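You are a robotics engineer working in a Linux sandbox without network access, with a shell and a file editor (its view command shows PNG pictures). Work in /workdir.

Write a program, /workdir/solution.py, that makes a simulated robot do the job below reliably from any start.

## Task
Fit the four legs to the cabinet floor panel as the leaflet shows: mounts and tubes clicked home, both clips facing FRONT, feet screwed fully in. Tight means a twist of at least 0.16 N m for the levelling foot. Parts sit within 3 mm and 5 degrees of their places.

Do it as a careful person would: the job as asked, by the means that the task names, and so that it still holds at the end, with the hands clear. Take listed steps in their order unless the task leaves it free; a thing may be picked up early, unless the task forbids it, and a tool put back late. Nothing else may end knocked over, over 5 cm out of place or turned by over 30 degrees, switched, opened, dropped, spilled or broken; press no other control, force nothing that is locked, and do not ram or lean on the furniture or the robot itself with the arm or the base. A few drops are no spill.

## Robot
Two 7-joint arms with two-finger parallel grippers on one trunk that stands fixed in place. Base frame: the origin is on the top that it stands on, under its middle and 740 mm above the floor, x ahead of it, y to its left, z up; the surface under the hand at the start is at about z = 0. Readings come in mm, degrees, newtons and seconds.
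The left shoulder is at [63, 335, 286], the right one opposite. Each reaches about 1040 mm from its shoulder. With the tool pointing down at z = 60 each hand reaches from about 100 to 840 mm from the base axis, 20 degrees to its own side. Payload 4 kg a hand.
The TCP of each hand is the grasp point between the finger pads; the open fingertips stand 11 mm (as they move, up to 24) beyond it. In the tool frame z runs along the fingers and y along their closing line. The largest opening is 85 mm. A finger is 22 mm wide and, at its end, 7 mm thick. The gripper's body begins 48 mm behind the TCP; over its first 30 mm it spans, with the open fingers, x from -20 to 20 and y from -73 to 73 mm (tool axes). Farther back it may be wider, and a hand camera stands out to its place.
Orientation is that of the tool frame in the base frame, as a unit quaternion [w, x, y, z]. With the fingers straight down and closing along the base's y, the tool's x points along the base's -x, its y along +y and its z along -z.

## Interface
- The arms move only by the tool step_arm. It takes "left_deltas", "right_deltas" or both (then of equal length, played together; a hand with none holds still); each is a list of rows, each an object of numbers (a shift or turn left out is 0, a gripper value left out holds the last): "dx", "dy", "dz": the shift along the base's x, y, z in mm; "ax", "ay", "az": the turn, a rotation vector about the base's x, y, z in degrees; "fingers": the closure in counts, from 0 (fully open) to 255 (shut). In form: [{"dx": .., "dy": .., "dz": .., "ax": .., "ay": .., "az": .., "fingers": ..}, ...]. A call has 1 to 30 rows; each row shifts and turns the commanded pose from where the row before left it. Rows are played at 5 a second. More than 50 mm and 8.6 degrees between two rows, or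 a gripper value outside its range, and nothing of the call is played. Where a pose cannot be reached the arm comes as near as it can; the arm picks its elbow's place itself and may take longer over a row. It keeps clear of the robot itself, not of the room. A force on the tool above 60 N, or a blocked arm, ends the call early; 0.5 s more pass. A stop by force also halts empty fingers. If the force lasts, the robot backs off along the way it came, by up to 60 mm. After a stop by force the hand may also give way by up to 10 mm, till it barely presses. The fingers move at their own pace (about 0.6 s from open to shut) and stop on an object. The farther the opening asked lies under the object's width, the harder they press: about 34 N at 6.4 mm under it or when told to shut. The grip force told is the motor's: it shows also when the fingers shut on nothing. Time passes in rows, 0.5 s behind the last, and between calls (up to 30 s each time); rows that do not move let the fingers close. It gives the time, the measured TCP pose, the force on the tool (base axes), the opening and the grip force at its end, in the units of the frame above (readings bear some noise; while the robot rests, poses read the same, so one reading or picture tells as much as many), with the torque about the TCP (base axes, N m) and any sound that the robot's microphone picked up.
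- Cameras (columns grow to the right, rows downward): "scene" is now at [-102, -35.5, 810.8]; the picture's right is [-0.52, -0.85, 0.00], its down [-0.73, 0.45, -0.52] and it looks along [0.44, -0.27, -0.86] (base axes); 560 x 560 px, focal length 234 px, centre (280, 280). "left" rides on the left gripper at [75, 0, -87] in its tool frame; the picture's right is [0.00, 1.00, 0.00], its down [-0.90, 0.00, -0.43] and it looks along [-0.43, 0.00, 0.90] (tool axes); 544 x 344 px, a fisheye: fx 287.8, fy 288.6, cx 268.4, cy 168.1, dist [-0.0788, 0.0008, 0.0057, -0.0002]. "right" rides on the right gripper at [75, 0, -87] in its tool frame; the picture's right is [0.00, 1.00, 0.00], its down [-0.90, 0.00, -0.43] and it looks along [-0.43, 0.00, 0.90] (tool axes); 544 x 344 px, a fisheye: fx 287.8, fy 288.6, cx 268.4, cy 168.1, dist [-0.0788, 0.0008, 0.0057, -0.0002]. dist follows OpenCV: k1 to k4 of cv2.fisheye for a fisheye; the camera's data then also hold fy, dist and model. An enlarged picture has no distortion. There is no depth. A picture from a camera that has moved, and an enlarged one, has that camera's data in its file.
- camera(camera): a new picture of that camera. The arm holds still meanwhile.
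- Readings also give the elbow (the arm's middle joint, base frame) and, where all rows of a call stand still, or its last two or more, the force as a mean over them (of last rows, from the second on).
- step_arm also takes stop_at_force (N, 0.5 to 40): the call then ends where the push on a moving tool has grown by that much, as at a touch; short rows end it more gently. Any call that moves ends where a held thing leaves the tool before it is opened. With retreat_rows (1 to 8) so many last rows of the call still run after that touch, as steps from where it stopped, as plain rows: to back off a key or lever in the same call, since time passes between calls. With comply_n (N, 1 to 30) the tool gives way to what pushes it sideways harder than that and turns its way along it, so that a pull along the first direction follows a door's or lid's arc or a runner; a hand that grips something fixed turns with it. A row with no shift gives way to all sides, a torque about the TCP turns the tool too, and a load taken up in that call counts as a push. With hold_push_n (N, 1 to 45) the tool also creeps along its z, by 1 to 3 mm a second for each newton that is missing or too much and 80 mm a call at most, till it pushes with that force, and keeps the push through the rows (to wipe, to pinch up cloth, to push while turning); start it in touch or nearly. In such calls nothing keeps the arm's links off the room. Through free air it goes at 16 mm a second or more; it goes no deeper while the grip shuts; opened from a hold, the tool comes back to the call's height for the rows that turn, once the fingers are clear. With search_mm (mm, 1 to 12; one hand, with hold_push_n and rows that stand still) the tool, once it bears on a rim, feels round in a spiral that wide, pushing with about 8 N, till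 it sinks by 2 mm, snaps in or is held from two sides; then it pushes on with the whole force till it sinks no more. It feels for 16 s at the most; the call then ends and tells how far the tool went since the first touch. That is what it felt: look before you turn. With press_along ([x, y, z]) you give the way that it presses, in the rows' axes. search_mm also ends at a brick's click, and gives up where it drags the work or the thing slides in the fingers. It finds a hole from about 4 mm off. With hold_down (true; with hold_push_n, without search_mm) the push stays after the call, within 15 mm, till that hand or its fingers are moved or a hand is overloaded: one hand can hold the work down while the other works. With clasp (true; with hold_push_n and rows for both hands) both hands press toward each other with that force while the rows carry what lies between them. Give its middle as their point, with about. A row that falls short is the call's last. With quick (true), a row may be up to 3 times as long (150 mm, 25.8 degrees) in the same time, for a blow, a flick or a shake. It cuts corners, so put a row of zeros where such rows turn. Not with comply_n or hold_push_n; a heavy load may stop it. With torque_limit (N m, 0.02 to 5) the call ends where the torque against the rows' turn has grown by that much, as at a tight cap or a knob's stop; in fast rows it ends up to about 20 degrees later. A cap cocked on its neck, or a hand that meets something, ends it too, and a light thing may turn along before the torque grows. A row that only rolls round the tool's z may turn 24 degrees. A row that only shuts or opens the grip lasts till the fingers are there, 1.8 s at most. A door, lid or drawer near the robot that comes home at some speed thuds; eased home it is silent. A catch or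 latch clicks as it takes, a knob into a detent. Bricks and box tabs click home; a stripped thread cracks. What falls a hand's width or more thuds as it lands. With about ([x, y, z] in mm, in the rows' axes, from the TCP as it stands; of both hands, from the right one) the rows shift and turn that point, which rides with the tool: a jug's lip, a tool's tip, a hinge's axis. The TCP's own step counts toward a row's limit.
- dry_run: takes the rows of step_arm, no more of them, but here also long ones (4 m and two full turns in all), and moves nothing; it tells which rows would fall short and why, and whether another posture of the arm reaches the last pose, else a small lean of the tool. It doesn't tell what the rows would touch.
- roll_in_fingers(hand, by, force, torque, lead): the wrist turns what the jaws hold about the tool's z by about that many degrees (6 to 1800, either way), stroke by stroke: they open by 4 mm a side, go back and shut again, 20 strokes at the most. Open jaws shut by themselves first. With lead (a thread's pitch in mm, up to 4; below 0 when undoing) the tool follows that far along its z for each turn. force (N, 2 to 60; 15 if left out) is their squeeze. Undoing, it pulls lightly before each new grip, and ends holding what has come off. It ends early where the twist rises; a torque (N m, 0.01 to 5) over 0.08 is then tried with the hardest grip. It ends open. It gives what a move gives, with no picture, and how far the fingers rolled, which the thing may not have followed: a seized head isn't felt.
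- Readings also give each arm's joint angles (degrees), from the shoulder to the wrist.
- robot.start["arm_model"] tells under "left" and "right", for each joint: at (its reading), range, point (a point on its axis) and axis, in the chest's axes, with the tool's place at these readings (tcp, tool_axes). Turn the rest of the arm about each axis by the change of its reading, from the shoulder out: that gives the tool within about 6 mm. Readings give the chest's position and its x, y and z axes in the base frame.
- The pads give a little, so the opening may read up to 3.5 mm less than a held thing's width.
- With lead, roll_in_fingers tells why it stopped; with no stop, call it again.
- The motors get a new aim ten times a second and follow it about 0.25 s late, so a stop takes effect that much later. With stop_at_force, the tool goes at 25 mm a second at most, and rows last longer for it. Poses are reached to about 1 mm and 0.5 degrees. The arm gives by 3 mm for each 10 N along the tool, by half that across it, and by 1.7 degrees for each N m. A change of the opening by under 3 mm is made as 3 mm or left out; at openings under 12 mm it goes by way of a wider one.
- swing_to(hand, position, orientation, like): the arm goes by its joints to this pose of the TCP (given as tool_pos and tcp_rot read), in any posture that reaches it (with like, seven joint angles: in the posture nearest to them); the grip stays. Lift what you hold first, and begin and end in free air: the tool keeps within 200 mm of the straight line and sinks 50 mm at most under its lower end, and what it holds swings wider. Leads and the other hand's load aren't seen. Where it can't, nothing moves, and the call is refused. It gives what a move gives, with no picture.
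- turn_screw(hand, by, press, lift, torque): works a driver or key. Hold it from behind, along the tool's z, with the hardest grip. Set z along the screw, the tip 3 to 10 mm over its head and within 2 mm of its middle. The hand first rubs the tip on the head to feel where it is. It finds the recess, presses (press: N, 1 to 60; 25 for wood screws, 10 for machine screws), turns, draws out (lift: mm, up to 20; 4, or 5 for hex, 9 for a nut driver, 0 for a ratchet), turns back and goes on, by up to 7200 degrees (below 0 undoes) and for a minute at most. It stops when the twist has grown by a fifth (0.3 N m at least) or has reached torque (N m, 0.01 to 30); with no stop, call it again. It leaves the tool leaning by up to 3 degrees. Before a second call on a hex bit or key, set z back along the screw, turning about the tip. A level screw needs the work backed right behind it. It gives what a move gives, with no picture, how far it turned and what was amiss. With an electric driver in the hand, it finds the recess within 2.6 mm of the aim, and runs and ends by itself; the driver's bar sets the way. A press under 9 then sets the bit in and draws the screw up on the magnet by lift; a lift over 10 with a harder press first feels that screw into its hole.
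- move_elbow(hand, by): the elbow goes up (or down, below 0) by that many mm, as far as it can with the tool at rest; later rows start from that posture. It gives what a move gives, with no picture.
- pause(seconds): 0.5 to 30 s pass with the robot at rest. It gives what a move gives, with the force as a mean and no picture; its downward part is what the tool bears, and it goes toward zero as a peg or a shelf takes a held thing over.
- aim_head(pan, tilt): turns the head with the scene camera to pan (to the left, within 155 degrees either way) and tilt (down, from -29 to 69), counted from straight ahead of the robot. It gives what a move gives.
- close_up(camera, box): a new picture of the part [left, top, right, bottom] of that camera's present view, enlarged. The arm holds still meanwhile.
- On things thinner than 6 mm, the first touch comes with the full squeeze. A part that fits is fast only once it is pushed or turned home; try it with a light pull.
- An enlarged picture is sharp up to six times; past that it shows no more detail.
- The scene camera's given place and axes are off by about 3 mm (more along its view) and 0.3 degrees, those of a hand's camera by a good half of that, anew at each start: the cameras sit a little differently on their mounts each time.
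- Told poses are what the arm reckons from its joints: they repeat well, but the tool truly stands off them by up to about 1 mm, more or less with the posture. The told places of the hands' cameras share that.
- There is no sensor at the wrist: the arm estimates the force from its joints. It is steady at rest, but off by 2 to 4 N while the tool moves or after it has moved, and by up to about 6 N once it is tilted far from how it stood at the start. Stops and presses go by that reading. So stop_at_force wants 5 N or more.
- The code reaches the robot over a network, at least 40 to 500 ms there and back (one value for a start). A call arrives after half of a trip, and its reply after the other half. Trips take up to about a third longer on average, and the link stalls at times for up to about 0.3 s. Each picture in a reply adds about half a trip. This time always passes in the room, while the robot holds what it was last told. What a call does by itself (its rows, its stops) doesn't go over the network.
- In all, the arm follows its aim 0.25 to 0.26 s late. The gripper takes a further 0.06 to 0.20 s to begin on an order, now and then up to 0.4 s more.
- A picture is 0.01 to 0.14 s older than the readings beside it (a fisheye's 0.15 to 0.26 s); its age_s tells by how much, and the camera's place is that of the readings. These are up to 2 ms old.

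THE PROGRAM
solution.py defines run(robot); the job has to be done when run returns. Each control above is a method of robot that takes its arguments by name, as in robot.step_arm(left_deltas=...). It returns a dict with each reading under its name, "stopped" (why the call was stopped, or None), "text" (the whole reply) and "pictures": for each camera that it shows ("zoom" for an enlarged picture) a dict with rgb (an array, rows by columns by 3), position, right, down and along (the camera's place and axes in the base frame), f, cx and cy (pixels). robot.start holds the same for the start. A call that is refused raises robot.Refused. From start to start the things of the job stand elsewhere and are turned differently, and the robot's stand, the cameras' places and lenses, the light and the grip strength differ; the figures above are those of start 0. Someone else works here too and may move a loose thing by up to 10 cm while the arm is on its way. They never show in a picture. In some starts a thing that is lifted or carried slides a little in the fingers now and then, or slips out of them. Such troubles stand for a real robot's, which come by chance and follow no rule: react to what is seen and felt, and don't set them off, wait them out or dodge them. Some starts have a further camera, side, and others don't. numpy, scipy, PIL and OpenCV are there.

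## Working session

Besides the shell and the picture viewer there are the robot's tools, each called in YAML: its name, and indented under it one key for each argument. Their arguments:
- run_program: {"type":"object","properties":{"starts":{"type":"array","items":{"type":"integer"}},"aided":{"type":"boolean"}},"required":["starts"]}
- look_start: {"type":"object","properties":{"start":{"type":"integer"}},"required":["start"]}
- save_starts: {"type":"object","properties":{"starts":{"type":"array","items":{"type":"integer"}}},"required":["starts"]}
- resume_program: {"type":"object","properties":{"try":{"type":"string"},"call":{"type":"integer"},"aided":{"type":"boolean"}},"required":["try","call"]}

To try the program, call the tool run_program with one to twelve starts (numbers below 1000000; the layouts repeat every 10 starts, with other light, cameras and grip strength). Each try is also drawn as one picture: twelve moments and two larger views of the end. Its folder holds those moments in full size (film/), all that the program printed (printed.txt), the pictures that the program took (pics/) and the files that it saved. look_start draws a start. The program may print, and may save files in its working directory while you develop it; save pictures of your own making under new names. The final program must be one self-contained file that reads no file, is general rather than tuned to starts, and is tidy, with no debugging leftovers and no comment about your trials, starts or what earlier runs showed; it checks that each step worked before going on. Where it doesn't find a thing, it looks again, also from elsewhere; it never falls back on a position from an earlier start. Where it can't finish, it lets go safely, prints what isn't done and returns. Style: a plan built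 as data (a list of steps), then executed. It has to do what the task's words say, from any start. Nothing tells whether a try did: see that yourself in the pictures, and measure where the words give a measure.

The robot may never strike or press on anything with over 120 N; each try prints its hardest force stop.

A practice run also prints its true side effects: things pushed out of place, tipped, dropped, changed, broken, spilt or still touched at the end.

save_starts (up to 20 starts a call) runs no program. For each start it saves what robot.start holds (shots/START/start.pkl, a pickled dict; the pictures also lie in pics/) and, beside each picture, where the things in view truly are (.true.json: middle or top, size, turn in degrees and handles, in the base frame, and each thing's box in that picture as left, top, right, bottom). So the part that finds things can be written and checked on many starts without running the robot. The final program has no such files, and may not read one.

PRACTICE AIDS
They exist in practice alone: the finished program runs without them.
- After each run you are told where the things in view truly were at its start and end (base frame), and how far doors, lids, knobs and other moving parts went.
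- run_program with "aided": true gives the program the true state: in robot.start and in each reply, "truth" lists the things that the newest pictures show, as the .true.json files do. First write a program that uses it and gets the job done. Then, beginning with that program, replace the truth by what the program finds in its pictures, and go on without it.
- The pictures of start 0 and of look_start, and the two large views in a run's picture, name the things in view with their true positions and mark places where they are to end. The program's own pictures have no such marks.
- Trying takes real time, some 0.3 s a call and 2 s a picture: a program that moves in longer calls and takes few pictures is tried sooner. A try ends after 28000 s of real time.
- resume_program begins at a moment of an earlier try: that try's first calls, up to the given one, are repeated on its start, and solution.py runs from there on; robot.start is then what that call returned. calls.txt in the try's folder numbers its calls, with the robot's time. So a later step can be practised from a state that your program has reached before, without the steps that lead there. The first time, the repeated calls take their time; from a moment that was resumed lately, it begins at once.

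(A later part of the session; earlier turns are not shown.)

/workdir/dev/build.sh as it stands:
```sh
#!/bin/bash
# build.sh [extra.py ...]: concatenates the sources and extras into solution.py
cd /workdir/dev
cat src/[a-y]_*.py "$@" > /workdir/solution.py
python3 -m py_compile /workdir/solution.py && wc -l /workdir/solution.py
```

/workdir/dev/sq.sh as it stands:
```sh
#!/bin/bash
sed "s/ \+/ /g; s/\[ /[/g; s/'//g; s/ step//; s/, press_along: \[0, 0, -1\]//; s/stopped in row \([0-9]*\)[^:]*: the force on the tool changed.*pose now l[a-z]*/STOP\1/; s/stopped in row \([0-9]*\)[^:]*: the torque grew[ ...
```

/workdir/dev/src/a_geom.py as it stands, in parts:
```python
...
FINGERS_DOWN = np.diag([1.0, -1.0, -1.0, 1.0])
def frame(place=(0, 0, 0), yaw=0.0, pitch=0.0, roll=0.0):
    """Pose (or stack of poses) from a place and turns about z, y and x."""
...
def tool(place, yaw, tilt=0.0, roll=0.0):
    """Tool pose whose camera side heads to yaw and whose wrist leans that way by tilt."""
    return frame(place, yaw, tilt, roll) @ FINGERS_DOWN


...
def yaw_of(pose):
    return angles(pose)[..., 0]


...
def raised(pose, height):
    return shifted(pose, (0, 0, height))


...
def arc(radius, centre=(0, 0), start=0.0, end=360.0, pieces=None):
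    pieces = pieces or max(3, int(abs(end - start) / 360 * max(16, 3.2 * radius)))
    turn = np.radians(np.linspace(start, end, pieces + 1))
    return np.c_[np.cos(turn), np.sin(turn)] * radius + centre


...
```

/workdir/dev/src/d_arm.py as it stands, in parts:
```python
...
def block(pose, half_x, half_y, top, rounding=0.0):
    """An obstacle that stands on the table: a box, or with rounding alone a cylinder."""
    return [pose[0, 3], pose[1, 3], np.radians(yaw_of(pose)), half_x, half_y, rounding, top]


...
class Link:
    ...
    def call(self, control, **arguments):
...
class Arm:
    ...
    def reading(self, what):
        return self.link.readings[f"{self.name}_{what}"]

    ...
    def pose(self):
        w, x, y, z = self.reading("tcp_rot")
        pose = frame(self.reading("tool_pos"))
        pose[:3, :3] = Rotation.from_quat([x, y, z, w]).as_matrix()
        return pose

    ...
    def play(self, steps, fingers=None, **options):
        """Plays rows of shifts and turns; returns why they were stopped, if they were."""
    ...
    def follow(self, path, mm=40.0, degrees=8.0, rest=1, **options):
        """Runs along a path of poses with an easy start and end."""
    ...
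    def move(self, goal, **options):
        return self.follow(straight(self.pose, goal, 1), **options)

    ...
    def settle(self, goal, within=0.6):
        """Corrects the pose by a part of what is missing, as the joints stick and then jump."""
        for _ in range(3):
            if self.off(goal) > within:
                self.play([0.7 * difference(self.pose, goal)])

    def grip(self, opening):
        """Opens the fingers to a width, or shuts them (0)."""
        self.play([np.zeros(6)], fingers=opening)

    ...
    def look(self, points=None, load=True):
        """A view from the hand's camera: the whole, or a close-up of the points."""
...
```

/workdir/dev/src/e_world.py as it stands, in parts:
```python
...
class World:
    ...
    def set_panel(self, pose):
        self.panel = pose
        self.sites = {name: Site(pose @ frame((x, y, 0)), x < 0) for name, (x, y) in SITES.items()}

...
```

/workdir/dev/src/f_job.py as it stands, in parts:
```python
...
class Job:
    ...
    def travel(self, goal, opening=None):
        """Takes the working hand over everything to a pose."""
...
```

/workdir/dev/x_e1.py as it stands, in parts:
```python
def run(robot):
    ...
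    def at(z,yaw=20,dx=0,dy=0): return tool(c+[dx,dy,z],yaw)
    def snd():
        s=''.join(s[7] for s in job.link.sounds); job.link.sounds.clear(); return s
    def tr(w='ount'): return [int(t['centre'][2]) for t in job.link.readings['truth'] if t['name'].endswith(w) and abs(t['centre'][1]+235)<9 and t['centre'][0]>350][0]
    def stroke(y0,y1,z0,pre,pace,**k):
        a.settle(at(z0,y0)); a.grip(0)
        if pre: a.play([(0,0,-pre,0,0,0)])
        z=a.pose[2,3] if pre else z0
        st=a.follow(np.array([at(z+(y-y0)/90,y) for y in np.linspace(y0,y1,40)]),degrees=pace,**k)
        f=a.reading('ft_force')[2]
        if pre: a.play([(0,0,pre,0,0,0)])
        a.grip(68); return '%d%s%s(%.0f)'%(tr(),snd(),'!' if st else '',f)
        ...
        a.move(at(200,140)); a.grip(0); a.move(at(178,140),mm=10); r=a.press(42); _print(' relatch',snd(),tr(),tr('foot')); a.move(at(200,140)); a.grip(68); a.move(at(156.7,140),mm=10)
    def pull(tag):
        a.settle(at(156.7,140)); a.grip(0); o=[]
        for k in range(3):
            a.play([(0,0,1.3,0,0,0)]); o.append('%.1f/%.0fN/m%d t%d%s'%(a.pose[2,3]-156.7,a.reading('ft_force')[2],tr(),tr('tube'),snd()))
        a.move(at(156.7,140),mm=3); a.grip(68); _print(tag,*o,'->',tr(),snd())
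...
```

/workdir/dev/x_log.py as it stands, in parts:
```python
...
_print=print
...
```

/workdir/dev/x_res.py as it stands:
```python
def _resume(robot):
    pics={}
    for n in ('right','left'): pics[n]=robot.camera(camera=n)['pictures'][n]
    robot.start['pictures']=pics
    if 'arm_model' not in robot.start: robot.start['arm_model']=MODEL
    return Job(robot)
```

```bash
cd /workdir/dev; grep -A1 'hold_push' ../runs/019_start10/log.txt | head -7 | ./sq.sh 190; echo; grep -B2 -A1 -m3 'hold_push' ../runs/016_start10/log.txt | ./sq.sh 190; echo;  grep -h -B1 'heard: snap' ../runs/016_start1[468]/log.txt | awk '$1>450' | sed 's/tube([^ ]*//; s/clip([^ ]*//;s/foot([^ ]*//' | ./sq.sh 190 | tail -12
```

```text
 542.8 #33 r 5 {hold_push_n: 16.8} [405.8 -232.8 174. 139.6 0.2 -0.1] F [-0.6 -0.2 15.8] T [-0.19, 0.11, 0.03] w 0.0 ount(406,-234,29)-89/0 tube(406,-234,74)1/1 foot(406,-233,129)95/1
 544.4 #34 r 5 {hold_push_n: 29.4} [405.4 -233.8 173. 139.6 0.2 -0.1] F [-3.4 -1.7 28.8] T [-0.28, -0.05, 0.08] w 0.0 ount(406,-234,28)-89/0 tube(406,-234,73)1/0 foot(406,-234,128)95/0
 546.1 #35 r 5 {hold_push_n: 35.699999999999996} [405.5 -233.7 172.9 139.6 0.2 -0.1] F [-4.5 -2.6 35.7] T [-0.31, 0.01, 0.08] w 0.0 ount(406,-234,28)-89/0 tube(406,-234,73)1/0 foot(406,-234,
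 547.8 #36 r 5 {hold_push_n: 42.0} [405.5 -233.7 172.9 139.6 0.3 0. ] F [-5.3 -3.4 40.7] T [-0.32, 0.04, 0.08] w 0.0 ount(406,-234,28)-89/0 tube(406,-234,73)1/0 foot(406,-234,128)95/0
 549.1 #37 r 3 {hold_push_n: 2} [405.4 -233.9 173.2 139.7 0.1 0.1] F [-0.2 1.1 2.5] T [-0.27, -0.19, 0.09] w 0.0 ount(406,-234,28)-89/0 tube(406,-234,73)1/0 foot(406,-234,128)95/0
 550.3 #38 r 3 [405.1 -234.7 199.1 140.1 -0.3 -0. ] F [-0.6 -0.3 -0.8] T [0.03, -0.3, 0.18] w 0.0 ount(406,-234,28)-89/0 tube(406,-234,73)1/0 foot(406,-234,128)95/0
--

 70.7 #33 r 10 {saf: 8} [404.6 -235.1 52.3 0.1 0.5 -0.5] F [-0.5 -1.2 0.4] T [0.16, -0.37, 0.01] w 41.6 ount(405,-234,32)-90/1
 72.2 #34 r 4 {saf: 8} [404.5 -235.3 49.7 0.1 0.2 -0.3] F [-0.4 -0.9 2. ] T [-0.06, -0.13, 0.05] w 41.6 STOP4 ount(405,-235,29)-90/0
 73.9 #35 r 5 {hold_push_n: 16.8} [405. -235.3 49.4 0.1 0.1 -0.2] F [-3.1 -1.6 15.7] T [-0.01, -0.09, 0.09] w 41.6 ount(406,-235,29)-90/0
 75.5 #36 r 5 {hold_push_n: 29.4} [404.7 -235.3 48.3 0.1 0.1 -0.2] F [-6.9 -2. 30. ] T [-0.12, -0.03, 0.06] w 41.6 heard: snap ount(405,-235,28)-90/0
 76.8 #37 r 3 {hold_push_n: 2} [404.7 -235.3 48.3 0.1 0.1 -0.2] F [-0.7 0. 0.5] T [-0.1, -0.25, 0.06] w 41.6 ount(405,-235,28)-90/0
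 77.9 #38 r 1 [404.7 -235.3 48.3 0.1 0.1 -0.2] F [-0.6 0.2 0.3] T [-0.18, -0.19, 0.09] w 62.4 ount(405,-235,28)-90/0

 911.1 #428 r 15 {torque_limit: 0.35} [196.1 -475.4 154.4 -172.2 0.3 0.3] F [0.2 0.9 0.9] T [-0.2, -0.13, 0.05] w 51.2 heard: pop ount(196,-476,28)-90/0 
 912.3 #429 r 1 [196.4 -475.5 154.4 -172.2 -0.1 -0.1] F [-0.7 0.9 1.2] T [-0.14, -0.11, 0.03] w 68.9 heard: snap ount(196,-476,28)-90/0 
 925.3 #432 r 15 {torque_limit: 0.35} [195.7 -475.4 151.5 -172.1 -0.3 -0. ] F [-2.7 -0.2 1.5] T [0.04, -0.31, 0.0] w 51.2 heard: pop ount(196,-475,28)-90/0 
 926.5 #433 r 1 [195.6 -475.6 151.6 -172. 0.1 0.2] F [-1.3 0.5 1.3] T [-0.07, -0.32, -0.06] w 68.9 heard: snap ount(196,-475,28)-90/0 
 508.2 #256 r 15 {torque_limit: 0.35} [454.6 -84.1 154.1 -92.9 0.1 0.1] F [-0.4 0.4 0.8] T [-0.41, -0.31, 0.18] w 51.6 heard: pop ount(455,-84,28)-90/0
 509.4 #257 r 1 [454.5 -83.9 154.2 -92.8 0.2 -0. ] F [-0.9 1.4 1. ] T [-0.33, -0.13, 0.09] w 68.4 heard: snap ount(455,-84,28)-90/0
 845.6 #403 l 3 {saf: 8} [295.6 -268.6 159.8 -89.6 -22.1 -0.2] F [1. -1.3 3.8] T [0.15, 0.24, 0.02] w 51.2 heard: pop ount(296,-274,28)90/0 
 846.8 #404 l 1 [295.7 -268.6 157.4 -89.8 -21.7 0.1] F [0. -0.6 1.2] T [0.21, -0.04, 0.04] w 68.7 heard: snap ount(296,-274,28)90/0 
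```

```bash
cd /workdir/dev; python3 - <<'E'
s=open('x_e1.py').read()
s=s[:s.index("    def pull(tag)")]+'''    def full(): return [(t['centre'][2],t['yaw'],t['tilt']) for t in job.link.readings['truth'] if t['name'].endswith('ount') and abs(t['centre'][1]+235)<9 and t['centre'][0]>350][0]
    def relatch():
        a.move(at(200,140)); a.grip(0); a.move(at(178,140),mm=10); o=[]; ok=False
        for k,f in enumerate((12,25,36,42,42,42,42,45,45,45)):
            F=np.array(a.reading('ft_force')); rows=np.zeros((4,6))
            if k>3: rows[0,:2]=0.2*F[:2]
            if k>6: rows=np.c_[np.diff(np.vstack([[0,0],arc(k-6,pieces=10),[0,0]]),axis=0),np.zeros((12,4))]
            a.play(rows,hold_push_n=f,press_along=[0,0,-1]); s=snd()
            if k>1 or s: o.append('%s%s%s'%(np.round(a.reading('ft_force')).astype(int),full()[1:],s))
            if 's' in s: ok=True; break
        a.play(np.zeros((3,6)),hold_push_n=2,press_along=[0,0,-1])
        _print(' relatch',ok,*o,snd()); a.move(at(200,140)); a.grip(68); a.move(at(156.7,140),mm=10); return ok
    for pre,pace,k,n in ((0,20,{},3),(0,20,dict(hold_push_n=12),5),(0,8,{},3),(-1.5,20,{},3),(-1.5,20,{},3)):
        out=[]
        for _ in range(n):
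            out.append(stroke(140,-110,156.7,pre,pace,**k)); out.append(stroke(-110,140,153.9,pre,pace,**k))
            if 'p' in ''.join(out): break
        _print(pre,pace,k,*out)
        if ''.join(out).count('p')>''.join(out).count('s') and not relatch(): break
'''
open('x_e1.py','w').write(s)
E
./build.sh x_log.py x_model.py x_res.py x_e1.py
```

```text
1509 /workdir/solution.py
```

resume_program:
  try: "runs/016_start10"
  call: 271
  aided: true

```text
start 10: the program ran to its end; ended at 571 s after 44 calls; force stops 0; side effects: none; picture: runs/020_start10/film.png
truly, at the start (base frame, mm): toe kick clip middle [449.0, -88.0, 14.0], turned -73.0 degrees; toe kick clip middle [540.0, -42.0, 14.0], turned -130.0 degrees; leg mount middle [299.0, -49.0, 28.0], turned 25.0 degrees; leg tube middle [439.0, -572.0, 55.0], turned -91.0 degrees; levelling foot middle [570.0, -625.0, 22.0], turned -86.0 degrees; leg mount middle [266.0, 24.0, 28.0], turned 25.0 degrees; leg tube middle [359.0, -570.0, 55.0], turned -91.0 degrees; levelling foot middle [20.0, -577.0, 22.0], turned 55.0 degrees; leg mount middle [195.0, -96.0, 28.0], turned 25.0 degrees; leg tube middle [279.0, -568.0, 55.0], turned -91.0 degrees; levelling foot middle [278.0, -648.0, 30.0], turned -91.0 degrees; leg mount middle [162.0, -24.0, 28.0], turned 25.0 degrees; leg tube middle [199.0, -567.0, 55.0], turned -91.0 degrees; levelling foot middle [108.0, -489.0, 22.0], turned -23.0 degrees; drilled block middle [318.0, -609.0, 15.0], turned -91.0 degrees; drilled board middle [231.0, -36.0, 10.0], turned -65.0 degrees
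truly, at the end (base frame, mm): toe kick clip middle [241.0, -426.0, 62.0], turned -88.0 degrees; toe kick clip middle [241.0, -235.0, 62.0], turned -88.0 degrees; leg mount middle [406.0, -236.0, 28.0], turned -90.0 degrees; leg tube middle [406.0, -425.0, 73.0], turned -90.0 degrees; levelling foot middle [570.0, -625.0, 22.0], turned -86.0 degrees; leg mount middle [406.0, -425.0, 28.0], turned -90.0 degrees; leg tube middle [246.0, -425.0, 73.0], turned 0.0 degrees; levelling foot middle [20.0, -577.0, 22.0], turned 55.0 degrees; leg mount middle [246.0, -425.0, 28.0], turned -90.0 degrees; leg tube middle [406.0, -236.0, 73.0], turned 0.0 degrees; levelling foot middle [406.0, -236.0, 128.0], turned 94.0 degrees; leg mount middle [247.0, -235.0, 28.0], turned 90.0 degrees; leg tube middle [247.0, -235.0, 73.0], turned 0.0 degrees; levelling foot middle [108.0, -489.0, 22.0], turned -23.0 degrees; cabinet floor panel middle [321.0, -330.0, 10.0], turned -90.0 degrees; leaflet middle [598.0, -336.0, 133.0], turned -89.0 degrees
28(3)
0 20 {} 28(1) 28(-0) 28(-0) 29p(-3)
 relatch False [-5 -5 36](-90.0, 0) [-5 -5 43](-90.0, 0) [-3 -3 40](-90.0, 0) [-2 -2 42](-90.0, 0) [-2 -2 42](-90.0, 0) [-2 -3 45](-90.0, 0) [-3 -2 45](-90.0, 0) [ 0 -2 45](-90.0, 0)
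```

```bash
cd /workdir/runs; grep -c 'snap\|pop' 0{06,07,08,09,10,11,12}_start2/printed.txt; grep -n -B3 -A1 'snap\|pop' 012_start2/printed.txt | cut -c1-200 | tail -40
```

```text
006_start2/printed.txt:4
007_start2/printed.txt:4
008_start2/printed.txt:2
009_start2/printed.txt:0
010_start2/printed.txt:2
011_start2/printed.txt:0
012_start2/printed.txt:2
1-hold [295.2  14.5  49.5] [89.8  0.2 -0. ] F [-2.4, 1.3, 16.3] T [0.05, 0.15, 0.25] w 41.5 [] ount(295,15,29|9-49)90/0 anel(370,-80,10|0-19)-90/0
2-hold [295.5  14.4  49.3] [89.8  0.3 -0. ] F [-2.2, 1.9, 20.7] T [0.16, 0.1, 0.25] w 41.5 [] ount(295,15,29|9-49)90/0 anel(370,-80,10|0-19)-90/0
3-hold [295.5  14.4  49.2] [90.   0.4 -0.1] F [-2.8, 2.5, 23.0] T [0.13, 0.09, 0.29] w 41.5 [] ount(295,15,29|9-49)90/0 anel(370,-80,10|0-19)-90/0
4:hold [295.1  14.8  48.3] [89.9  0.3 -0. ] F [-5.6, 5.9, 28.0] T [0.04, -0.09, 0.25] w 41.5 ['heard: snap'] ount(295,15,28|8-48)90/0 anel(370,-80,10|0-19)-90/0
5-hold [295.1  14.8  48.3] [89.9  0.3 -0. ] F [-1.4, 0.5, -0.6] T [-0.17, -0.21, 0.25] w 41.5 [] ount(295,15,28|8-48)90/0 anel(370,-80,10|0-19)-90/0
--
51-hold [295.4  14.9  46.8] [89.8  0.6  1.4] F [-1.3, 0.6, 2.8] T [0.14, -0.95, 0.34] w 41.5 [] ount(295,16,28|8-48)90/0 anel(370,-79,10|0-19)-90/0
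52-twist [295.5  15.3  46.9] [89.2  0.2  1. ] F [3.5, -0.5, 3.4] T [0.16, 0.24, 0.74] w 41.5 [] ount(295,16,28|8-48)89/0 anel(370,-79,10|0-19)-90/0
53-twist [295.5  15.3  46.9] [88.9  0.1  0.9] F [0.6, -0.8, 3.7] T [0.27, 0.09, 1.01] w 41.5 [] ount(295,16,28|8-48)89/0 anel(370,-79,10|0-19)-90/0
54:twist [295.3  15.4  46.9] [87.2  0.4  0.6] F [-0.6, 1.2, 0.9] T [-0.04, 0.18, 0.99] w 41.5 ['heard: pop'] ount(295,16,28|8-48)89/0 anel(370,-79,10|0-19)-90/0
```

```bash
cd /workdir/runs; grep -n -B4 -A1 'snap\|pop' 010_start2/printed.txt | sed 's/anel.*//; s/tube([^ ]*//' | cut -c1-190 | tail -14; grep -n -B1 'snap\|pop' 008_start2/printed.txt | sed 's/anel.*//; s/tube([^ ]*//'| cut -c1-190
```

```text
13-hold [296.9  15.6 129.2] -177.5 F [1.8, 0.9, 12.9] T [-0.16, 0.24, -0.08] w 50.9 [] clip[290, 16, 62]-95/0 ount[295, 15, 28]91/0 tube[295, 15, 73]0/0 foot[295, 15, 119]-78/0
14-hold [296.9  15.6 129.2] -177.5 F [1.0, 0.4, 15.4] T [-0.19, 0.21, -0.08] w 50.9 [] clip[290, 16, 62]-95/0 ount[295, 15, 28]91/0 tube[295, 15, 73]0/0 foot[295, 15, 119]-78/0
15-hold [297.   15.6 129.1] -177.4 F [0.3, -0.6, 19.9] T [-0.25, 0.21, -0.07] w 50.9 [] clip[290, 16, 62]-95/0 ount[295, 15, 28]91/0 tube[295, 15, 73]0/0 foot[295, 15, 119]-78/0
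16-hold [297.2  15.6 126.9] -177.4 F [-1.9, -2.6, 29.0] T [-0.3, 0.14, -0.03] w 50.9 [] clip[290, 16, 62]-95/0 ount[295, 15, 28]91/0 tube[295, 15, 73]0/0 foot[295, 15, 119]-78/0
17:hold [297.1  16.2 108.6] -177.3 F [-3.0, -3.6, 35.8] T [-0.52, 0.06, 0.01] w 50.9 ['heard: snap'] clip[291, 16, 62]-95/0 ount[295, 16, 28]90/0 tube[295, 16, 73]0/0 foot[295, 16, 119]-78/0
18-hold [296.9  16.  108.7] -177.3 F [2.8, 3.8, 1.5] T [-0.22, -0.09, -0.02] w 50.9 [] clip[291, 16, 62]-95/0 ount[295, 16, 28]90/0 tube[295, 16, 73]0/0 foot[295, 16, 119]-78/0
--
32-hold [295.4  16.1 109. ] -177.3 F [-2.0, -1.2, 16.3] T [-0.45, 0.08, 0.0] w 50.4 [] clip[289, 16, 62]-95/0 ount[294, 16, 28]91/0 tube[294, 16, 73]0/0 foot[294, 16, 119]-78/0
33-hold [295.4  16.1 108.9] -177.3 F [-2.2, -0.5, 20.2] T [-0.47, 0.09, -0.02] w 50.4 [] clip[289, 16, 62]-95/0 ount[294, 16, 28]91/0 tube[294, 16, 73]0/0 foot[294, 16, 119]-78/0
34-hold [295.5  16.2 108.8] -177.3 F [-3.8, -2.5, 29.4] T [-0.56, 0.11, 0.0] w 50.4 [] clip[289, 16, 62]-95/0 ount[294, 16, 28]91/0 tube[294, 16, 73]0/0 foot[294, 16, 119]-78/0
35-hold [295.5  16.1 108.4] -177.3 F [-5.5, -5.7, 40.5] T [-0.45, 0.16, 0.03] w 50.9 [] clip[289, 16, 62]-95/0 ount[294, 16, 28]91/0 tube[294, 16, 73]0/0 foot[294, 16, 119]-78/0
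36:search [295.   16.  109.7] -176.6 F [1.5, 2.7, 6.1] T [-0.53, 0.0, 0.02] w 50.4 ['the right tool went since the first touch: [-0.5, -0.4, 1.4]', 'heard: pop'] clip[289, 16, 63]-95/0 ount[
37-hold [294.6  15.9 109.8] -177.3 F [1.0, 3.1, 2.1] T [-0.33, 0.01, 0.07] w 50.4 [] clip[289, 16, 63]-95/0 ount[294, 16, 29]90/0 tube[294, 16, 74]0/0 foot[294, 16, 120]-78/0
1:roll right [295.   15.6 155.7] [84.4 -0.1  0.5] F [0.5, 1.1, -1.2] T [-0.33, 0.07, -0.09] w 51.6 28.0 J [85.7, 29.2, 43.7, 106.2, -25.1, 54.6, -126.3] stop it has come off its thread and i
2:['heard: pop', 'fingers rolled: 276.0', 'strokes: 3', 'stopped: it has come off its thread and is still held'] 12.145352840423584
```

```bash
cd /workdir/dev; python3 - <<'E'
s=open('x_e1.py').read()
s=s[:s.index("    def full()")]+'''    def full(): return [(int(t['centre'][2]),int(t['yaw']),t['tilt']) for t in job.link.readings['truth'] if t['name'].endswith('ount') and abs(t['centre'][1]+235)<9 and t['centre'][0]>350][0]
    def top(extra=0):
        a.grip(68); a.move(at(200,140)); a.grip(0); a.move(at(178,140),mm=10); pre=snd()
        for f in (12,25,36,44): a.play(np.zeros((4,6)),hold_push_n=f,press_along=[0,0,-1])
        if extra: a.play([(0,0,-0.7,0,0,0)]*extra+[np.zeros(6)])
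        r='%s|%s %s %.0fN'%(pre,snd(),full(),a.reading('ft_force')[2])
        a.play(np.zeros((3,6)),hold_push_n=2,press_along=[0,0,-1]); a.move(at(200,140)); a.grip(68); a.move(at(156.7,140),mm=10); return r+snd()
    def rows(*steps):
        a.grip(0)
        for st in steps: a.play([np.array(st+(0,0,0))/3]*3)
    def relatch():
        for name,act in (('hard',lambda:top(5)),
                ('rock',lambda:(rows((3,0,-1),(-6,0,0),(3,0,0)),top())[1]),
                ('lift4',lambda:(rows((0,0,4),(0,0,-6)),top())[1]),
                ('lift9',lambda:(rows((0,0,9),(0,0,-11)),top())[1]),
                ('lift16',lambda:(rows((0,0,16),(0,0,-9),(0,0,-9)),top())[1])):
            r=act(); _print('  ',name,r)
            if 's' in r: return True
    for pre,pace,k,n in ((-1.5,20,{},4),(-1.5,20,{},4),(-1.5,20,{},4)):
        out=[]
        for _ in range(n):
            out.append(stroke(140,-110,156.7,pre,pace,**k)); out.append(stroke(-110,140,153.9,pre,pace,**k))
            if 'p' in ''.join(out): break
        _print(pre,pace,k,*out,full())
        if ''.join(out).count('p')>''.join(out).count('s') and not relatch(): break
'''
open('x_e1.py','w').write(s)
E
./build.sh x_log.py x_model.py x_res.py x_e1.py
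```

```text
1515 /workdir/solution.py
```

resume_program:
  try: "runs/016_start10"
  call: 271
  aided: true

```text
start 10: the program ran to its end; ended at 633 s after 94 calls; force stops 0; side effects: none; picture: runs/021_start10/film.png
truly, at the start (base frame, mm): toe kick clip middle [449.0, -88.0, 14.0], turned -73.0 degrees; toe kick clip middle [540.0, -42.0, 14.0], turned -130.0 degrees; leg mount middle [299.0, -49.0, 28.0], turned 25.0 degrees; leg tube middle [439.0, -572.0, 55.0], turned -91.0 degrees; levelling foot middle [570.0, -625.0, 22.0], turned -86.0 degrees; leg mount middle [266.0, 24.0, 28.0], turned 25.0 degrees; leg tube middle [359.0, -570.0, 55.0], turned -91.0 degrees; levelling foot middle [20.0, -577.0, 22.0], turned 55.0 degrees; leg mount middle [195.0, -96.0, 28.0], turned 25.0 degrees; leg tube middle [279.0, -568.0, 55.0], turned -91.0 degrees; levelling foot middle [278.0, -648.0, 30.0], turned -91.0 degrees; leg mount middle [162.0, -24.0, 28.0], turned 25.0 degrees; leg tube middle [199.0, -567.0, 55.0], turned -91.0 degrees; levelling foot middle [108.0, -489.0, 22.0], turned -23.0 degrees; drilled block middle [318.0, -609.0, 15.0], turned -91.0 degrees; drilled board middle [231.0, -36.0, 10.0], turned -65.0 degrees
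truly, at the end (base frame, mm): toe kick clip middle [242.0, -425.0, 62.0], turned -88.0 degrees; toe kick clip middle [241.0, -235.0, 62.0], turned -88.0 degrees; leg mount middle [406.0, -234.0, 28.0], turned -89.0 degrees; leg tube middle [406.0, -424.0, 73.0], turned -90.0 degrees; levelling foot middle [570.0, -625.0, 22.0], turned -86.0 degrees; leg mount middle [406.0, -424.0, 28.0], turned -90.0 degrees; leg tube middle [246.0, -424.0, 73.0], turned 0.0 degrees; levelling foot middle [20.0, -577.0, 22.0], turned 55.0 degrees; leg mount middle [246.0, -424.0, 28.0], turned -90.0 degrees; leg tube middle [406.0, -234.0, 73.0], turned 1.0 degrees; levelling foot middle [406.0, -234.0, 128.0], turned 95.0 degrees; leg mount middle [246.0, -234.0, 28.0], turned 90.0 degrees; leg tube middle [246.0, -234.0, 73.0], turned 0.0 degrees; levelling foot middle [108.0, -489.0, 22.0], turned -23.0 degrees; cabinet floor panel middle [321.0, -329.0, 10.0], turned -90.0 degrees; leaflet middle [598.0, -336.0, 133.0], turned -89.0 degrees
28(3)
-1.5 20 {} 29p(-1) 29(-2) (29, -89, 0)
   hard | (28, -89, 0) 51N
   rock | (28, -90, 0) 42N
   lift4 | (28, -89, 0) 46N
   lift9 | (28, -89, 0) 44N
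   lift16 | (28, -89, 0) 43N
```

```bash
cd /workdir/dev; cat > x_e2.py <<'E'
def run(robot):
    job=_resume(robot); a=job.arm
    def snd():
        s=''.join(s[7] for s in job.link.sounds); job.link.sounds.clear(); return s
    def full():
        t=[t for t in job.link.readings['truth'] if t['name'].endswith('ount') and abs(t['centre'][1]+235)<9 and t['centre'][0]>350][0]
        return '%.1f/%.1f m%d,%d F%.0f T%.2f%s'%(a.pose[2,3],yaw_of(a.pose@FINGERS_DOWN),t['centre'][2],t['yaw'],a.reading('ft_force')[2],a.reading('torque')[2],snd().upper())
    def until(step,n,letter,**k):
        o=[]
        for _ in range(n):
            a.play([step]+[np.zeros(6)]*(2 if k else 0),**k); o.append(full())
            if letter in o[-1][-2:]: break
        _print(step,k.get('hold_push_n',''),len(o),o[0],'...',*o[-2:],sep=' | '); return letter in o[-1][-2:]
    Z=(0,0,0,0,0,0); H=lambda f:dict(hold_push_n=f,press_along=[0,0,-1])
    _print(full())
    until((0,0,0,0,0,-0.7),10,'P')
    if not until(Z,2,'S',**H(26)): until((0,0,0,0,0,0.7),10,'S',**H(26))
    until(Z,1,'S',**H(2))
    until((0,0,0,0,0.5,0),10,'P')
    if not until(Z,2,'S',**H(26)): until((0,0,0,0,-0.5,0),10,'S',**H(26))
    until(Z,1,'S',**H(2))
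    until((0.5,0,0,0,0,0),12,'P')
'''
E
sed -i '$d' x_e2.py; ./build.sh x_log.py x_model.py x_res.py x_e2.py
```

```text
1493 /workdir/solution.py
```

resume_program:
  try: "runs/016_start10"
  call: 37
  aided: true

```text
start 10: the program ran to its end; ended at 119 s after 42 calls; force stops 0; side effects: cl socket is still touched; picture: runs/022_start10/film.png
truly, at the start (base frame, mm): toe kick clip middle [449.0, -88.0, 14.0], turned -73.0 degrees; toe kick clip middle [540.0, -42.0, 14.0], turned -130.0 degrees; leg mount middle [299.0, -49.0, 28.0], turned 25.0 degrees; leg tube middle [439.0, -572.0, 55.0], turned -91.0 degrees; levelling foot middle [570.0, -625.0, 22.0], turned -86.0 degrees; leg mount middle [266.0, 24.0, 28.0], turned 25.0 degrees; leg tube middle [359.0, -570.0, 55.0], turned -91.0 degrees; levelling foot middle [20.0, -577.0, 22.0], turned 55.0 degrees; leg mount middle [195.0, -96.0, 28.0], turned 25.0 degrees; leg tube middle [279.0, -568.0, 55.0], turned -91.0 degrees; levelling foot middle [278.0, -648.0, 30.0], turned -91.0 degrees; leg mount middle [162.0, -24.0, 28.0], turned 25.0 degrees; leg tube middle [199.0, -567.0, 55.0], turned -91.0 degrees; levelling foot middle [108.0, -489.0, 22.0], turned -23.0 degrees; drilled block middle [318.0, -609.0, 15.0], turned -91.0 degrees; drilled board middle [231.0, -36.0, 10.0], turned -65.0 degrees
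truly, at the end (base frame, mm): toe kick clip middle [449.0, -88.0, 14.0], turned -73.0 degrees; toe kick clip middle [540.0, -42.0, 14.0], turned -130.0 degrees; leg mount middle [407.0, -235.0, 28.0], turned -91.0 degrees; leg tube middle [439.0, -572.0, 55.0], turned -91.0 degrees; levelling foot middle [570.0, -625.0, 22.0], turned -86.0 degrees; leg mount middle [266.0, 24.0, 28.0], turned 25.0 degrees; leg tube middle [359.0, -570.0, 55.0], turned -91.0 degrees; levelling foot middle [20.0, -577.0, 22.0], turned 55.0 degrees; leg mount middle [195.0, -96.0, 28.0], turned 25.0 degrees; leg tube middle [279.0, -568.0, 55.0], turned -91.0 degrees; levelling foot middle [278.0, -648.0, 30.0], turned -91.0 degrees; leg mount middle [162.0, -24.0, 28.0], turned 25.0 degrees; leg tube middle [199.0, -567.0, 55.0], turned -91.0 degrees; levelling foot middle [108.0, -489.0, 22.0], turned -23.0 degrees; cabinet floor panel middle [321.0, -329.0, 10.0], turned -90.0 degrees; leaflet middle [598.0, -336.0, 133.0], turned -89.0 degrees
48.2/0.1 m28,-90 F0 T0.06
(0, 0, 0, 0, 0, -0.7) |  | 3 | 48.2/0.1 m28,-90 F0 T0.37 | ... | 48.2/-0.1 m28,-90 F0 T0.84 | 48.3/-1.5 m28,-91 F0 T0.48P
(0, 0, 0, 0, 0, 0) | 26 | 1 | 48.1/-1.6 m28,-91 F27 T0.32S | ... | 48.1/-1.6 m28,-91 F27 T0.32S
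(0, 0, 0, 0, 0, 0) | 2 | 1 | 48.2/-1.6 m28,-91 F0 T0.29 | ... | 48.2/-1.6 m28,-91 F0 T0.29
(0, 0, 0, 0, 0.5, 0) |  | 10 | 48.2/-1.6 m28,-91 F0 T0.32 | ... | 48.3/-1.8 m28,-91 F-1 T0.08 | 48.2/-2.0 m28,-91 F-1 T0.24
(0, 0, 0, 0, 0, 0) | 26 | 2 | 48.2/-2.0 m28,-91 F25 T0.26 | ... | 48.2/-2.0 m28,-91 F25 T0.26 | 48.2/-2.0 m28,-91 F25 T0.25
(0, 0, 0, 0, -0.5, 0) | 26 | 10 | 48.2/-2.0 m28,-91 F26 T-0.01 | ... | 47.8/-2.0 m28,-91 F26 T0.09 | 47.8/-1.9 m28,-91 F26 T0.13
(0, 0, 0, 0, 0, 0) | 2 | 1 | 47.9/-1.9 m28,-91 F2 T0.13 | ... | 47.9/-1.9 m28,-91 F2 T0.13
(0.5, 0, 0, 0, 0, 0) |  | 12 | 47.9/-1.9 m28,-91 F-0 T0.15 | ... | 47.8/-1.9 m28,-91 F1 T0.15 | 47.7/-1.9 m28,-91 F2 T0.20
```

```bash
cd /workdir/dev; grep -A30 '===== click the back left tube' ../runs/016_start10/log.txt | grep -A2 'snap' | ./sq.sh 120; python3 - <<'E'
s=open('x_e2.py').read()
s=s[:s.index("    _print(full())")].replace("return '%.1f/%.1f m%d,%d F%.0f","u=[t for t in job.link.readings['truth'] if t['name'].endswith('tube') and abs(t['centre'][1]+235)<9 and t['centre'][0]>350][0]\n        return '%.1f/%.1f t%d m%d,%d F%.0f").replace("FINGERS_DOWN),t['centre'][2]","FINGERS_DOWN),u['centre'][2],t['centre'][2]")+'''    _print(full())
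    for step in ((0,0,0,0,0,-0.7),(1,0,0,0,0,0)):
        home=a.pose
        until(step,12,'P'); a.move(home); _print(full())
        until((0,0,1,0,0,0),3,'X')
        ok=until(Z,2,'S',**H(12)) or until(Z,2,'S',**H(24))
        if not ok:
            until(Z,1,'S',**H(2)); p=a.pose; a.grip(56); a.move(raised(p,60)); a.grip(0); a.move(tool(np.r_[p[:2,3]+[0,0],146],yaw_of(p@FINGERS_DOWN)),mm=10)
            until(Z,2,'S',**H(15)); until(Z,2,'S',**H(30)); until(Z,2,'S',**H(44)); until(Z,1,'S',**H(2)); a.move(raised(p,60)); a.grip(56); a.move(p,mm=10); a.grip(0)
        else: until(Z,1,'S',**H(2))
        p=a.pose; until((0,0,1,0,0,0),2,'X'); a.move(p)
'''
open('x_e2.py','w').write(s)
E
./build.sh x_log.py x_model.py x_res.py x_e2.py
```

```text
 245.9 #135 r 5 {hold_push_n: 21.0} [404.1 -236.1 102.9 45. -0.8 0.1] F [-4.5 -0.8 20. ] T [-0.14, 0.03, 0.19] w 33.9 he
 247.2 #136 r 3 {hold_push_n: 2} [404.1 -236.1 102.9 45. -0.8 0.1] F [-0.4 -0.1 0.4] T [-0.15, -0.18, 0.19] w 33.9 ount(
 248.4 #137 r 1 [404.1 -236.1 102.9 45. -0.8 0.1] F [-0.1 -0.1 0.2] T [-0.19, -0.08, 0.2] w 56.3 ount(405,-235,28)-90/0 
1497 /workdir/solution.py
```

resume_program:
  try: "runs/016_start10"
  call: 136
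  aided: true

```text
start 10: the program ran to its end; ended at 309 s after 56 calls; force stops 0; side effects: cl leg is still touched; picture: runs/023_start10/film.png
truly, at the start (base frame, mm): toe kick clip middle [449.0, -88.0, 14.0], turned -73.0 degrees; toe kick clip middle [540.0, -42.0, 14.0], turned -130.0 degrees; leg mount middle [299.0, -49.0, 28.0], turned 25.0 degrees; leg tube middle [439.0, -572.0, 55.0], turned -91.0 degrees; levelling foot middle [570.0, -625.0, 22.0], turned -86.0 degrees; leg mount middle [266.0, 24.0, 28.0], turned 25.0 degrees; leg tube middle [359.0, -570.0, 55.0], turned -91.0 degrees; levelling foot middle [20.0, -577.0, 22.0], turned 55.0 degrees; leg mount middle [195.0, -96.0, 28.0], turned 25.0 degrees; leg tube middle [279.0, -568.0, 55.0], turned -91.0 degrees; levelling foot middle [278.0, -648.0, 30.0], turned -91.0 degrees; leg mount middle [162.0, -24.0, 28.0], turned 25.0 degrees; leg tube middle [199.0, -567.0, 55.0], turned -91.0 degrees; levelling foot middle [108.0, -489.0, 22.0], turned -23.0 degrees; drilled block middle [318.0, -609.0, 15.0], turned -91.0 degrees; drilled board middle [231.0, -36.0, 10.0], turned -65.0 degrees
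truly, at the end (base frame, mm): toe kick clip middle [449.0, -88.0, 14.0], turned -73.0 degrees; toe kick clip middle [540.0, -42.0, 14.0], turned -130.0 degrees; leg mount middle [407.0, -236.0, 28.0], turned -90.0 degrees; leg tube middle [439.0, -572.0, 55.0], turned -91.0 degrees; levelling foot middle [570.0, -625.0, 22.0], turned -86.0 degrees; leg mount middle [407.0, -426.0, 28.0], turned -90.0 degrees; leg tube middle [359.0, -570.0, 55.0], turned -91.0 degrees; levelling foot middle [20.0, -577.0, 22.0], turned 55.0 degrees; leg mount middle [247.0, -426.0, 28.0], turned -90.0 degrees; leg tube middle [407.0, -236.0, 73.0], turned 2.0 degrees; levelling foot middle [278.0, -648.0, 30.0], turned -91.0 degrees; leg mount middle [247.0, -236.0, 28.0], turned 90.0 degrees; leg tube middle [199.0, -567.0, 55.0], turned -91.0 degrees; levelling foot middle [108.0, -489.0, 22.0], turned -23.0 degrees; cabinet floor panel middle [322.0, -331.0, 10.0], turned -90.0 degrees; leaflet middle [598.0, -336.0, 133.0], turned -89.0 degrees
102.7/45.0 t73 m28,-90 F0 T0.19
(0, 0, 0, 0, 0, -0.7) |  | 12 | 102.7/44.4 t73 m28,-90 F0 T0.27 | ... | 102.7/37.4 t73 m28,-90 F-0 T0.67 | 102.7/36.8 t73 m28,-90 F0 T0.76
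102.7/44.6 t73 m28,-90 F1 T-0.26
(0, 0, 1, 0, 0, 0) |  | 3 | 102.7/44.7 t73 m28,-90 F-2 T-0.23 | ... | 102.8/44.8 t73 m28,-90 F-6 T-0.24 | 103.7/44.8 t74 m29,-90 F-7 T-0.33
(0, 0, 0, 0, 0, 0) | 12 | 2 | 102.9/44.8 t73 m28,-90 F13 T-0.27 | ... | 102.9/44.8 t73 m28,-90 F13 T-0.27 | 102.9/45.0 t73 m28,-90 F11 T-0.22
(0, 0, 0, 0, 0, 0) | 24 | 2 | 102.8/45.0 t73 m28,-90 F25 T-0.19 | ... | 102.8/45.0 t73 m28,-90 F25 T-0.19 | 102.8/45.0 t73 m28,-90 F25 T-0.17
(0, 0, 0, 0, 0, 0) | 2 | 1 | 102.9/45.0 t73 m28,-90 F2 T-0.18 | ... | 102.9/45.0 t73 m28,-90 F2 T-0.18
(0, 0, 0, 0, 0, 0) | 15 | 2 | 141.5/44.8 t73 m28,-90 F17 T0.23 | ... | 141.5/44.8 t73 m28,-90 F17 T0.23 | 141.5/44.8 t73 m28,-90 F15 T0.23
(0, 0, 0, 0, 0, 0) | 30 | 2 | 141.4/44.8 t73 m28,-90 F31 T0.21 | ... | 141.4/44.8 t73 m28,-90 F31 T0.21 | 141.4/44.8 t73 m28,-90 F31 T0.24
(0, 0, 0, 0, 0, 0) | 44 | 2 | 141.3/44.8 t73 m28,-90 F45 T0.20 | ... | 141.3/44.8 t73 m28,-90 F45 T0.20 | 141.3/44.8 t73 m28,-90 F45 T0.20
(0, 0, 0, 0, 0, 0) | 2 | 1 | 141.6/44.8 t73 m28,-90 F0 T0.27 | ... | 141.6/44.8 t73 m28,-90 F0 T0.27
(0, 0, 1, 0, 0, 0) |  | 2 | 102.6/44.9 t73 m28,-90 F-1 T0.18 | ... | 102.6/44.9 t73 m28,-90 F-1 T0.18 | 103.1/45.0 t74 m29,-90 F-3 T0.20
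(1, 0, 0, 0, 0, 0) |  | 4 | 102.7/44.8 t73 m28,-90 F-3 T0.16 | ... | 102.8/44.8 t73 m28,-90 F-3 T0.16 | 106.2/44.9 t77 m32,-90 F-1 T-0.02P
104.3/44.7 t75 m30,-90 F1 T0.29
(0, 0, 1, 0, 0, 0) |  | 3 | 104.4/44.7 t75 m30,-90 F-0 T0.24 | ... | 104.8/44.7 t76 m30,-90 F-2 T0.31 | 105.1/44.7 t76 m31,-90 F-2 T0.39
(0, 0, 0, 0, 0, 0) | 12 | 2 | 102.8/44.7 t74 m29,-90 F12 T0.25 | ... | 102.8/44.7 t74 m29,-90 F12 T0.25 | 102.8/44.7 t74 m29,-90 F12 T0.25
(0, 0, 0, 0, 0, 0) | 24 | 1 | 101.9/44.7 t73 m28,-90 F23 T0.17S | ... | 101.9/44.7 t73 m28,-90 F23 T0.17S
(0, 0, 0, 0, 0, 0) | 2 | 1 | 102.0/44.7 t73 m28,-90 F1 T0.16 | ... | 102.0/44.7 t73 m28,-90 F1 T0.16
(0, 0, 1, 0, 0, 0) |  | 2 | 102.0/44.7 t73 m28,-90 F-1 T0.15 | ... | 102.0/44.7 t73 m28,-90 F-1 T0.15 | 102.0/44.7 t73 m28,-90 F-4 T0.15
```

```bash
cd /workdir/dev; python3 - <<'E'
s=open('x_e1.py').read()
s=s[:s.index("    def full()")]+'''    def relatch(z,y):
        a.settle(at(z,y)); a.grip(0); p=a.pose; o=''
        for f in (12,20,26,31,36,42):
            a.play(np.zeros((4,6)),hold_push_n=f,press_along=[0,0,-1]); o=snd()
            if 's' in o: break
        r='[%s %dN slid %.0f m%d]'%(o,f,p[2,3]-a.pose[2,3],tr())
        a.play(np.zeros((3,6)),hold_push_n=2,press_along=[0,0,-1]); a.grip(68); a.move(p,mm=10); return r
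    def roll(by,z):
        a.settle(at(z,20)); r=job.link.call('roll_in_fingers',hand='right',by=by,force=8,lead=4*np.sign(by)); a.grip(68); return '%d%s(%d)'%(tr(),snd(),tr('foot'))
    for pre,pace,k,n in ((-1.5,20,{},4),(0,20,dict(hold_push_n=12),6),(0,8,{},4),(0,8,dict(hold_push_n=6),4),(0,8,dict(comply_n=1.5),4)):
        out=[]
        for _ in range(n):
            for y0,y1,z0,z1 in ((140,-110,156.7,153.9),(-110,140,153.9,156.7)):
                out.append(stroke(y0,y1,z0,pre,pace,**k))
                if out[-1].count('p')>out[-1].count('s'): out.append(relatch(z1,y1))
        _print(pre,pace,k,*out)
'''
open('x_e1.py','w').write(s)
E
./build.sh x_log.py x_model.py x_res.py x_e1.py
```

```text
1506 /workdir/solution.py
```

resume_program:
  try: "runs/016_start10"
  call: 271
  aided: true

```text
start 10: the program ran to its end; ended at 1041 s after 248 calls; force stops 0; side effects: none; picture: runs/024_start10/film.png
truly, at the start (base frame, mm): toe kick clip middle [449.0, -88.0, 14.0], turned -73.0 degrees; toe kick clip middle [540.0, -42.0, 14.0], turned -130.0 degrees; leg mount middle [299.0, -49.0, 28.0], turned 25.0 degrees; leg tube middle [439.0, -572.0, 55.0], turned -91.0 degrees; levelling foot middle [570.0, -625.0, 22.0], turned -86.0 degrees; leg mount middle [266.0, 24.0, 28.0], turned 25.0 degrees; leg tube middle [359.0, -570.0, 55.0], turned -91.0 degrees; levelling foot middle [20.0, -577.0, 22.0], turned 55.0 degrees; leg mount middle [195.0, -96.0, 28.0], turned 25.0 degrees; leg tube middle [279.0, -568.0, 55.0], turned -91.0 degrees; levelling foot middle [278.0, -648.0, 30.0], turned -91.0 degrees; leg mount middle [162.0, -24.0, 28.0], turned 25.0 degrees; leg tube middle [199.0, -567.0, 55.0], turned -91.0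 degrees; levelling foot middle [108.0, -489.0, 22.0], turned -23.0 degrees; drilled block middle [318.0, -609.0, 15.0], turned -91.0 degrees; drilled board middle [231.0, -36.0, 10.0], turned -65.0 degrees
truly, at the end (base frame, mm): toe kick clip middle [242.0, -425.0, 62.0], turned -88.0 degrees; toe kick clip middle [241.0, -235.0, 62.0], turned -88.0 degrees; leg mount middle [406.0, -234.0, 29.0], turned -89.0 degrees; leg tube middle [407.0, -424.0, 73.0], turned -90.0 degrees; levelling foot middle [570.0, -625.0, 22.0], turned -86.0 degrees; leg mount middle [407.0, -424.0, 28.0], turned -90.0 degrees; leg tube middle [247.0, -424.0, 73.0], turned 0.0 degrees; levelling foot middle [20.0, -577.0, 22.0], turned 55.0 degrees; leg mount middle [247.0, -424.0, 28.0], turned -90.0 degrees; leg tube middle [406.0, -234.0, 74.0], turned 1.0 degrees; levelling foot middle [406.0, -234.0, 129.0], turned 95.0 degrees; leg mount middle [246.0, -234.0, 28.0], turned 90.0 degrees; leg tube middle [246.0, -234.0, 73.0], turned 0.0 degrees; levelling foot middle [108.0, -489.0, 22.0], turned -23.0 degrees; cabinet floor panel middle [321.0, -329.0, 10.0], turned -90.0 degrees; leaflet middle [598.0, -336.0, 133.0], turned -89.0 degrees
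28(0)
-1.5 20 {} 29p(-0) [ 42N slid 9 m28] 29(-2) 29(-0) 29(-2) 29(-1) 29(-2) 29(-1) 29(-1)
0 20 {'hold_push_n': 12} 29(11) 29(13) 29(10) 29(13) 29(11) 29(11) 29(11) 29(13) 29(11) 29(12) 29(11) 29(12)
0 8 {} 29(0) 29(0) 29(3) 29(-0) 29(-1) 29(-0) 29(-0) 29(-1)
0 8 {'hold_push_n': 6} 29(7) 29(6) 29(5) 29(5) 29(6) 29(6) 29(7) 29(7)
0 8 {'comply_n': 1.5} 29(-0) 29(-0) 29(-1) 29(-0) 29(-1) 29(-1) 29(-1) 29(-2)
```

```bash
cd /workdir/dev; cat > x_e3.py <<'E'
def run(robot):
    job=_resume(robot); a=job.arm
    def snd():
        s=''.join(s[7] for s in job.link.sounds); job.link.sounds.clear(); return s
    job.world.set_panel(frame((374.3,-179,19))); job.world.hazards=lambda:[block(frame(),2000,2000,160)]
    for c,modes in (((454.3,-274),'tg'),((294.3,-84),'gt')):
        def at(z,yaw=-20): return tool(c+(z,),yaw)
        def tr(w='ount'): return [int(t['centre'][2]) for t in job.link.readings['truth'] if t['name'].endswith(w) and abs(t['centre'][1]-c[1])<9 and abs(t['centre'][0]-c[0])<9]
        job.travel(at(200),68); a.look()
        for m in modes:
            if m=='t': a.grip(0); a.move(at(170),mm=10)
            else: a.grip(68); a.move(at(148),mm=10); a.settle(at(148)); a.grip(0)
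            p=a.pose; o=[]
            for f in (12,20,26,31,36,42):
                a.play(np.zeros((4,6)),hold_push_n=f,press_along=[0,0,-1]); s=snd(); o.append('%d:%.1f/%s%s'%(f,p[2,3]-a.pose[2,3],tr(),s))
                if 's' in s: break
            a.play(np.zeros((3,6)),hold_push_n=2,press_along=[0,0,-1])
            if m=='g': a.grip(68)
            a.move(at(200),mm=10); _print(c,m,*o,snd(),tr('foot'))
            if 's' in s: break
E
./build.sh x_log.py x_model.py x_res.py x_e3.py
```

```text
1491 /workdir/solution.py
```

resume_program:
  try: "runs/016_start11"
  call: 417
  aided: true

```text
start 11: the program ran to its end; ended at 914 s after 52 calls; force stops 0; side effects: none; picture: runs/025_start11/film.png
truly, at the start (base frame, mm): toe kick clip middle [443.0, 50.0, 14.0], turned -88.0 degrees; toe kick clip middle [567.0, 95.0, 14.0], turned -99.0 degrees; leg mount middle [338.0, 97.0, 28.0], turned 32.0 degrees; leg tube middle [479.0, -389.0, 55.0], turned -85.0 degrees; levelling foot middle [568.0, -456.0, 22.0], turned 107.0 degrees; leg mount middle [296.0, 165.0, 28.0], turned 32.0 degrees; leg tube middle [399.0, -397.0, 55.0], turned -85.0 degrees; levelling foot middle [407.0, -476.0, 30.0], turned -85.0 degrees; leg mount middle [241.0, 37.0, 28.0], turned 32.0 degrees; leg tube middle [320.0, -404.0, 55.0], turned -85.0 degrees; levelling foot middle [327.0, -484.0, 30.0], turned -85.0 degrees; leg mount middle [199.0, 106.0, 28.0], turned 32.0 degrees; leg tube middle [240.0, -412.0, 55.0], turned -85.0 degrees; levelling foot middle [124.0, -470.0, 22.0], turned 44.0 degrees; leaflet middle [654.0, -180.0, 133.0], turned -90.0 degrees; drilled block middle [363.0, -440.0, 15.0], turned -85.0 degrees
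truly, at the end (base frame, mm): toe kick clip middle [290.0, -84.0, 62.0], turned -88.0 degrees; toe kick clip middle [290.0, -274.0, 62.0], turned -94.0 degrees; leg mount middle [294.0, -274.0, 28.0], turned -90.0 degrees; leg tube middle [294.0, -84.0, 73.0], turned 0.0 degrees; levelling foot middle [454.0, -84.0, 120.0], turned -127.0 degrees; leg mount middle [454.0, -274.0, 28.0], turned -90.0 degrees; leg tube middle [454.0, -84.0, 73.0], turned -91.0 degrees; levelling foot middle [294.0, -84.0, 119.0], turned 76.0 degrees; leg mount middle [454.0, -84.0, 28.0], turned -91.0 degrees; leg tube middle [454.0, -274.0, 73.0], turned -89.0 degrees; levelling foot middle [454.0, -274.0, 120.0], turned 93.0 degrees; leg mount middle [294.0, -84.0, 28.0], turned -90.0 degrees; leg tube middle [294.0, -274.0, 73.0], turned 0.0 degrees; levelling foot middle [294.0, -274.0, 120.0], turned -111.0 degrees; cabinet floor panel middle [369.0, -179.0, 10.0], turned -90.0 degrees; drilled board middle [268.0, 101.0, 10.0], turned -58.0 degrees
(454.3, -274) t 12:2.4/[29] 20:2.8/[29] 26:3.1/[29] 31:3.6/[28] 36:3.7/[28] 42:3.7/[28]  [120]
(454.3, -274) g 12:0.0/[28] 20:0.7/[28] 26:1.1/[28] 31:1.5/[28] 36:6.7/[28] 42:17.6/[28]  [120]
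(294.3, -84) g 12:0.2/[29] 20:0.6/[29] 26:1.8/[28] 31:1.9/[28] 36:5.1/[28] 42:13.6/[28]  [119]
(294.3, -84) t 12:5.6/[28] 20:5.6/[28] 26:5.6/[28] 31:5.7/[28] 36:5.7/[28] 42:5.7/[28]  [119]
```

```bash
cd /workdir/dev; cat > x_e3.py <<'E'
def run(robot):
    job=_resume(robot); a=job.arm
    def snd():
        s=''.join(s[7] for s in job.link.sounds); job.link.sounds.clear(); return s
    job.world.set_panel(frame((375.3,-179,19))); job.world.hazards=lambda:[block(frame(),2000,2000,160)]
    H=lambda f:dict(hold_push_n=f)
    for c,hi,pace,k in (((455,-84.2),150,20,H(12)),((455,-274),130,8,{}),((295.5,-84.2),165,8,H(12)),((295.2,-274),135,0,{})):
        def at(z,yaw=-20): return tool(np.r_[c[0]+0.6,c[1]+0.3,z],yaw)
        def tr(w='ount'): return [int(t['centre'][2]) for t in job.link.readings['truth'] if t['name'].endswith(w) and abs(t['centre'][1]-c[1])<9 and abs(t['centre'][0]-c[0])<9][0]
        lo=hi-240
        job.travel(at(200,lo),68); a.look(); a.move(at(148,lo),mm=10)
        def stroke(y0,y1,z0,pace,**k):
            a.settle(at(z0,y0)); a.grip(0)
            if k: a.play(np.zeros((3,6)),**k)
            z=a.pose[2,3] if k else z0
            a.follow(np.array([at(z+(0 if k else (y-y0)/90),y) for y in np.linspace(y0,y1,40)]),degrees=pace,**k)
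            f=np.array(a.reading('ft_force')); s=snd(); a.grip(68); f-=a.reading('ft_force')
            return '%d%s|%s(%.0f,%.0f)'%(tr(),s,snd(),np.hypot(*f[:2]),f[2])
        def roll(by,z):
            a.settle(at(z,20)); r=job.link.call('roll_in_fingers',hand='right',by=by,force=8,lead=4*np.sign(by)); a.grip(68); return '%d%s(%d)'%(tr(),snd(),tr('foot'))
        out=[stroke(lo,hi,148,6,**H(10))]; a.follow(np.array([at(150.7,y) for y in np.linspace(hi,lo,40)]),degrees=20)
        for _ in range(7):
            if pace: out+=[stroke(lo,hi,150.7,pace,**k),stroke(hi,lo,153.4,pace,**k)]
            else: out+=[roll(-240,150.7),roll(240,153.4)]
            if ''.join(out).count('p')>''.join(out).count('s'): break
        _print(pace,k,*out); a.move(raised(a.pose,50))
E
./build.sh x_log.py x_model.py x_res.py x_e3.py
```

```text
1497 /workdir/solution.py
```

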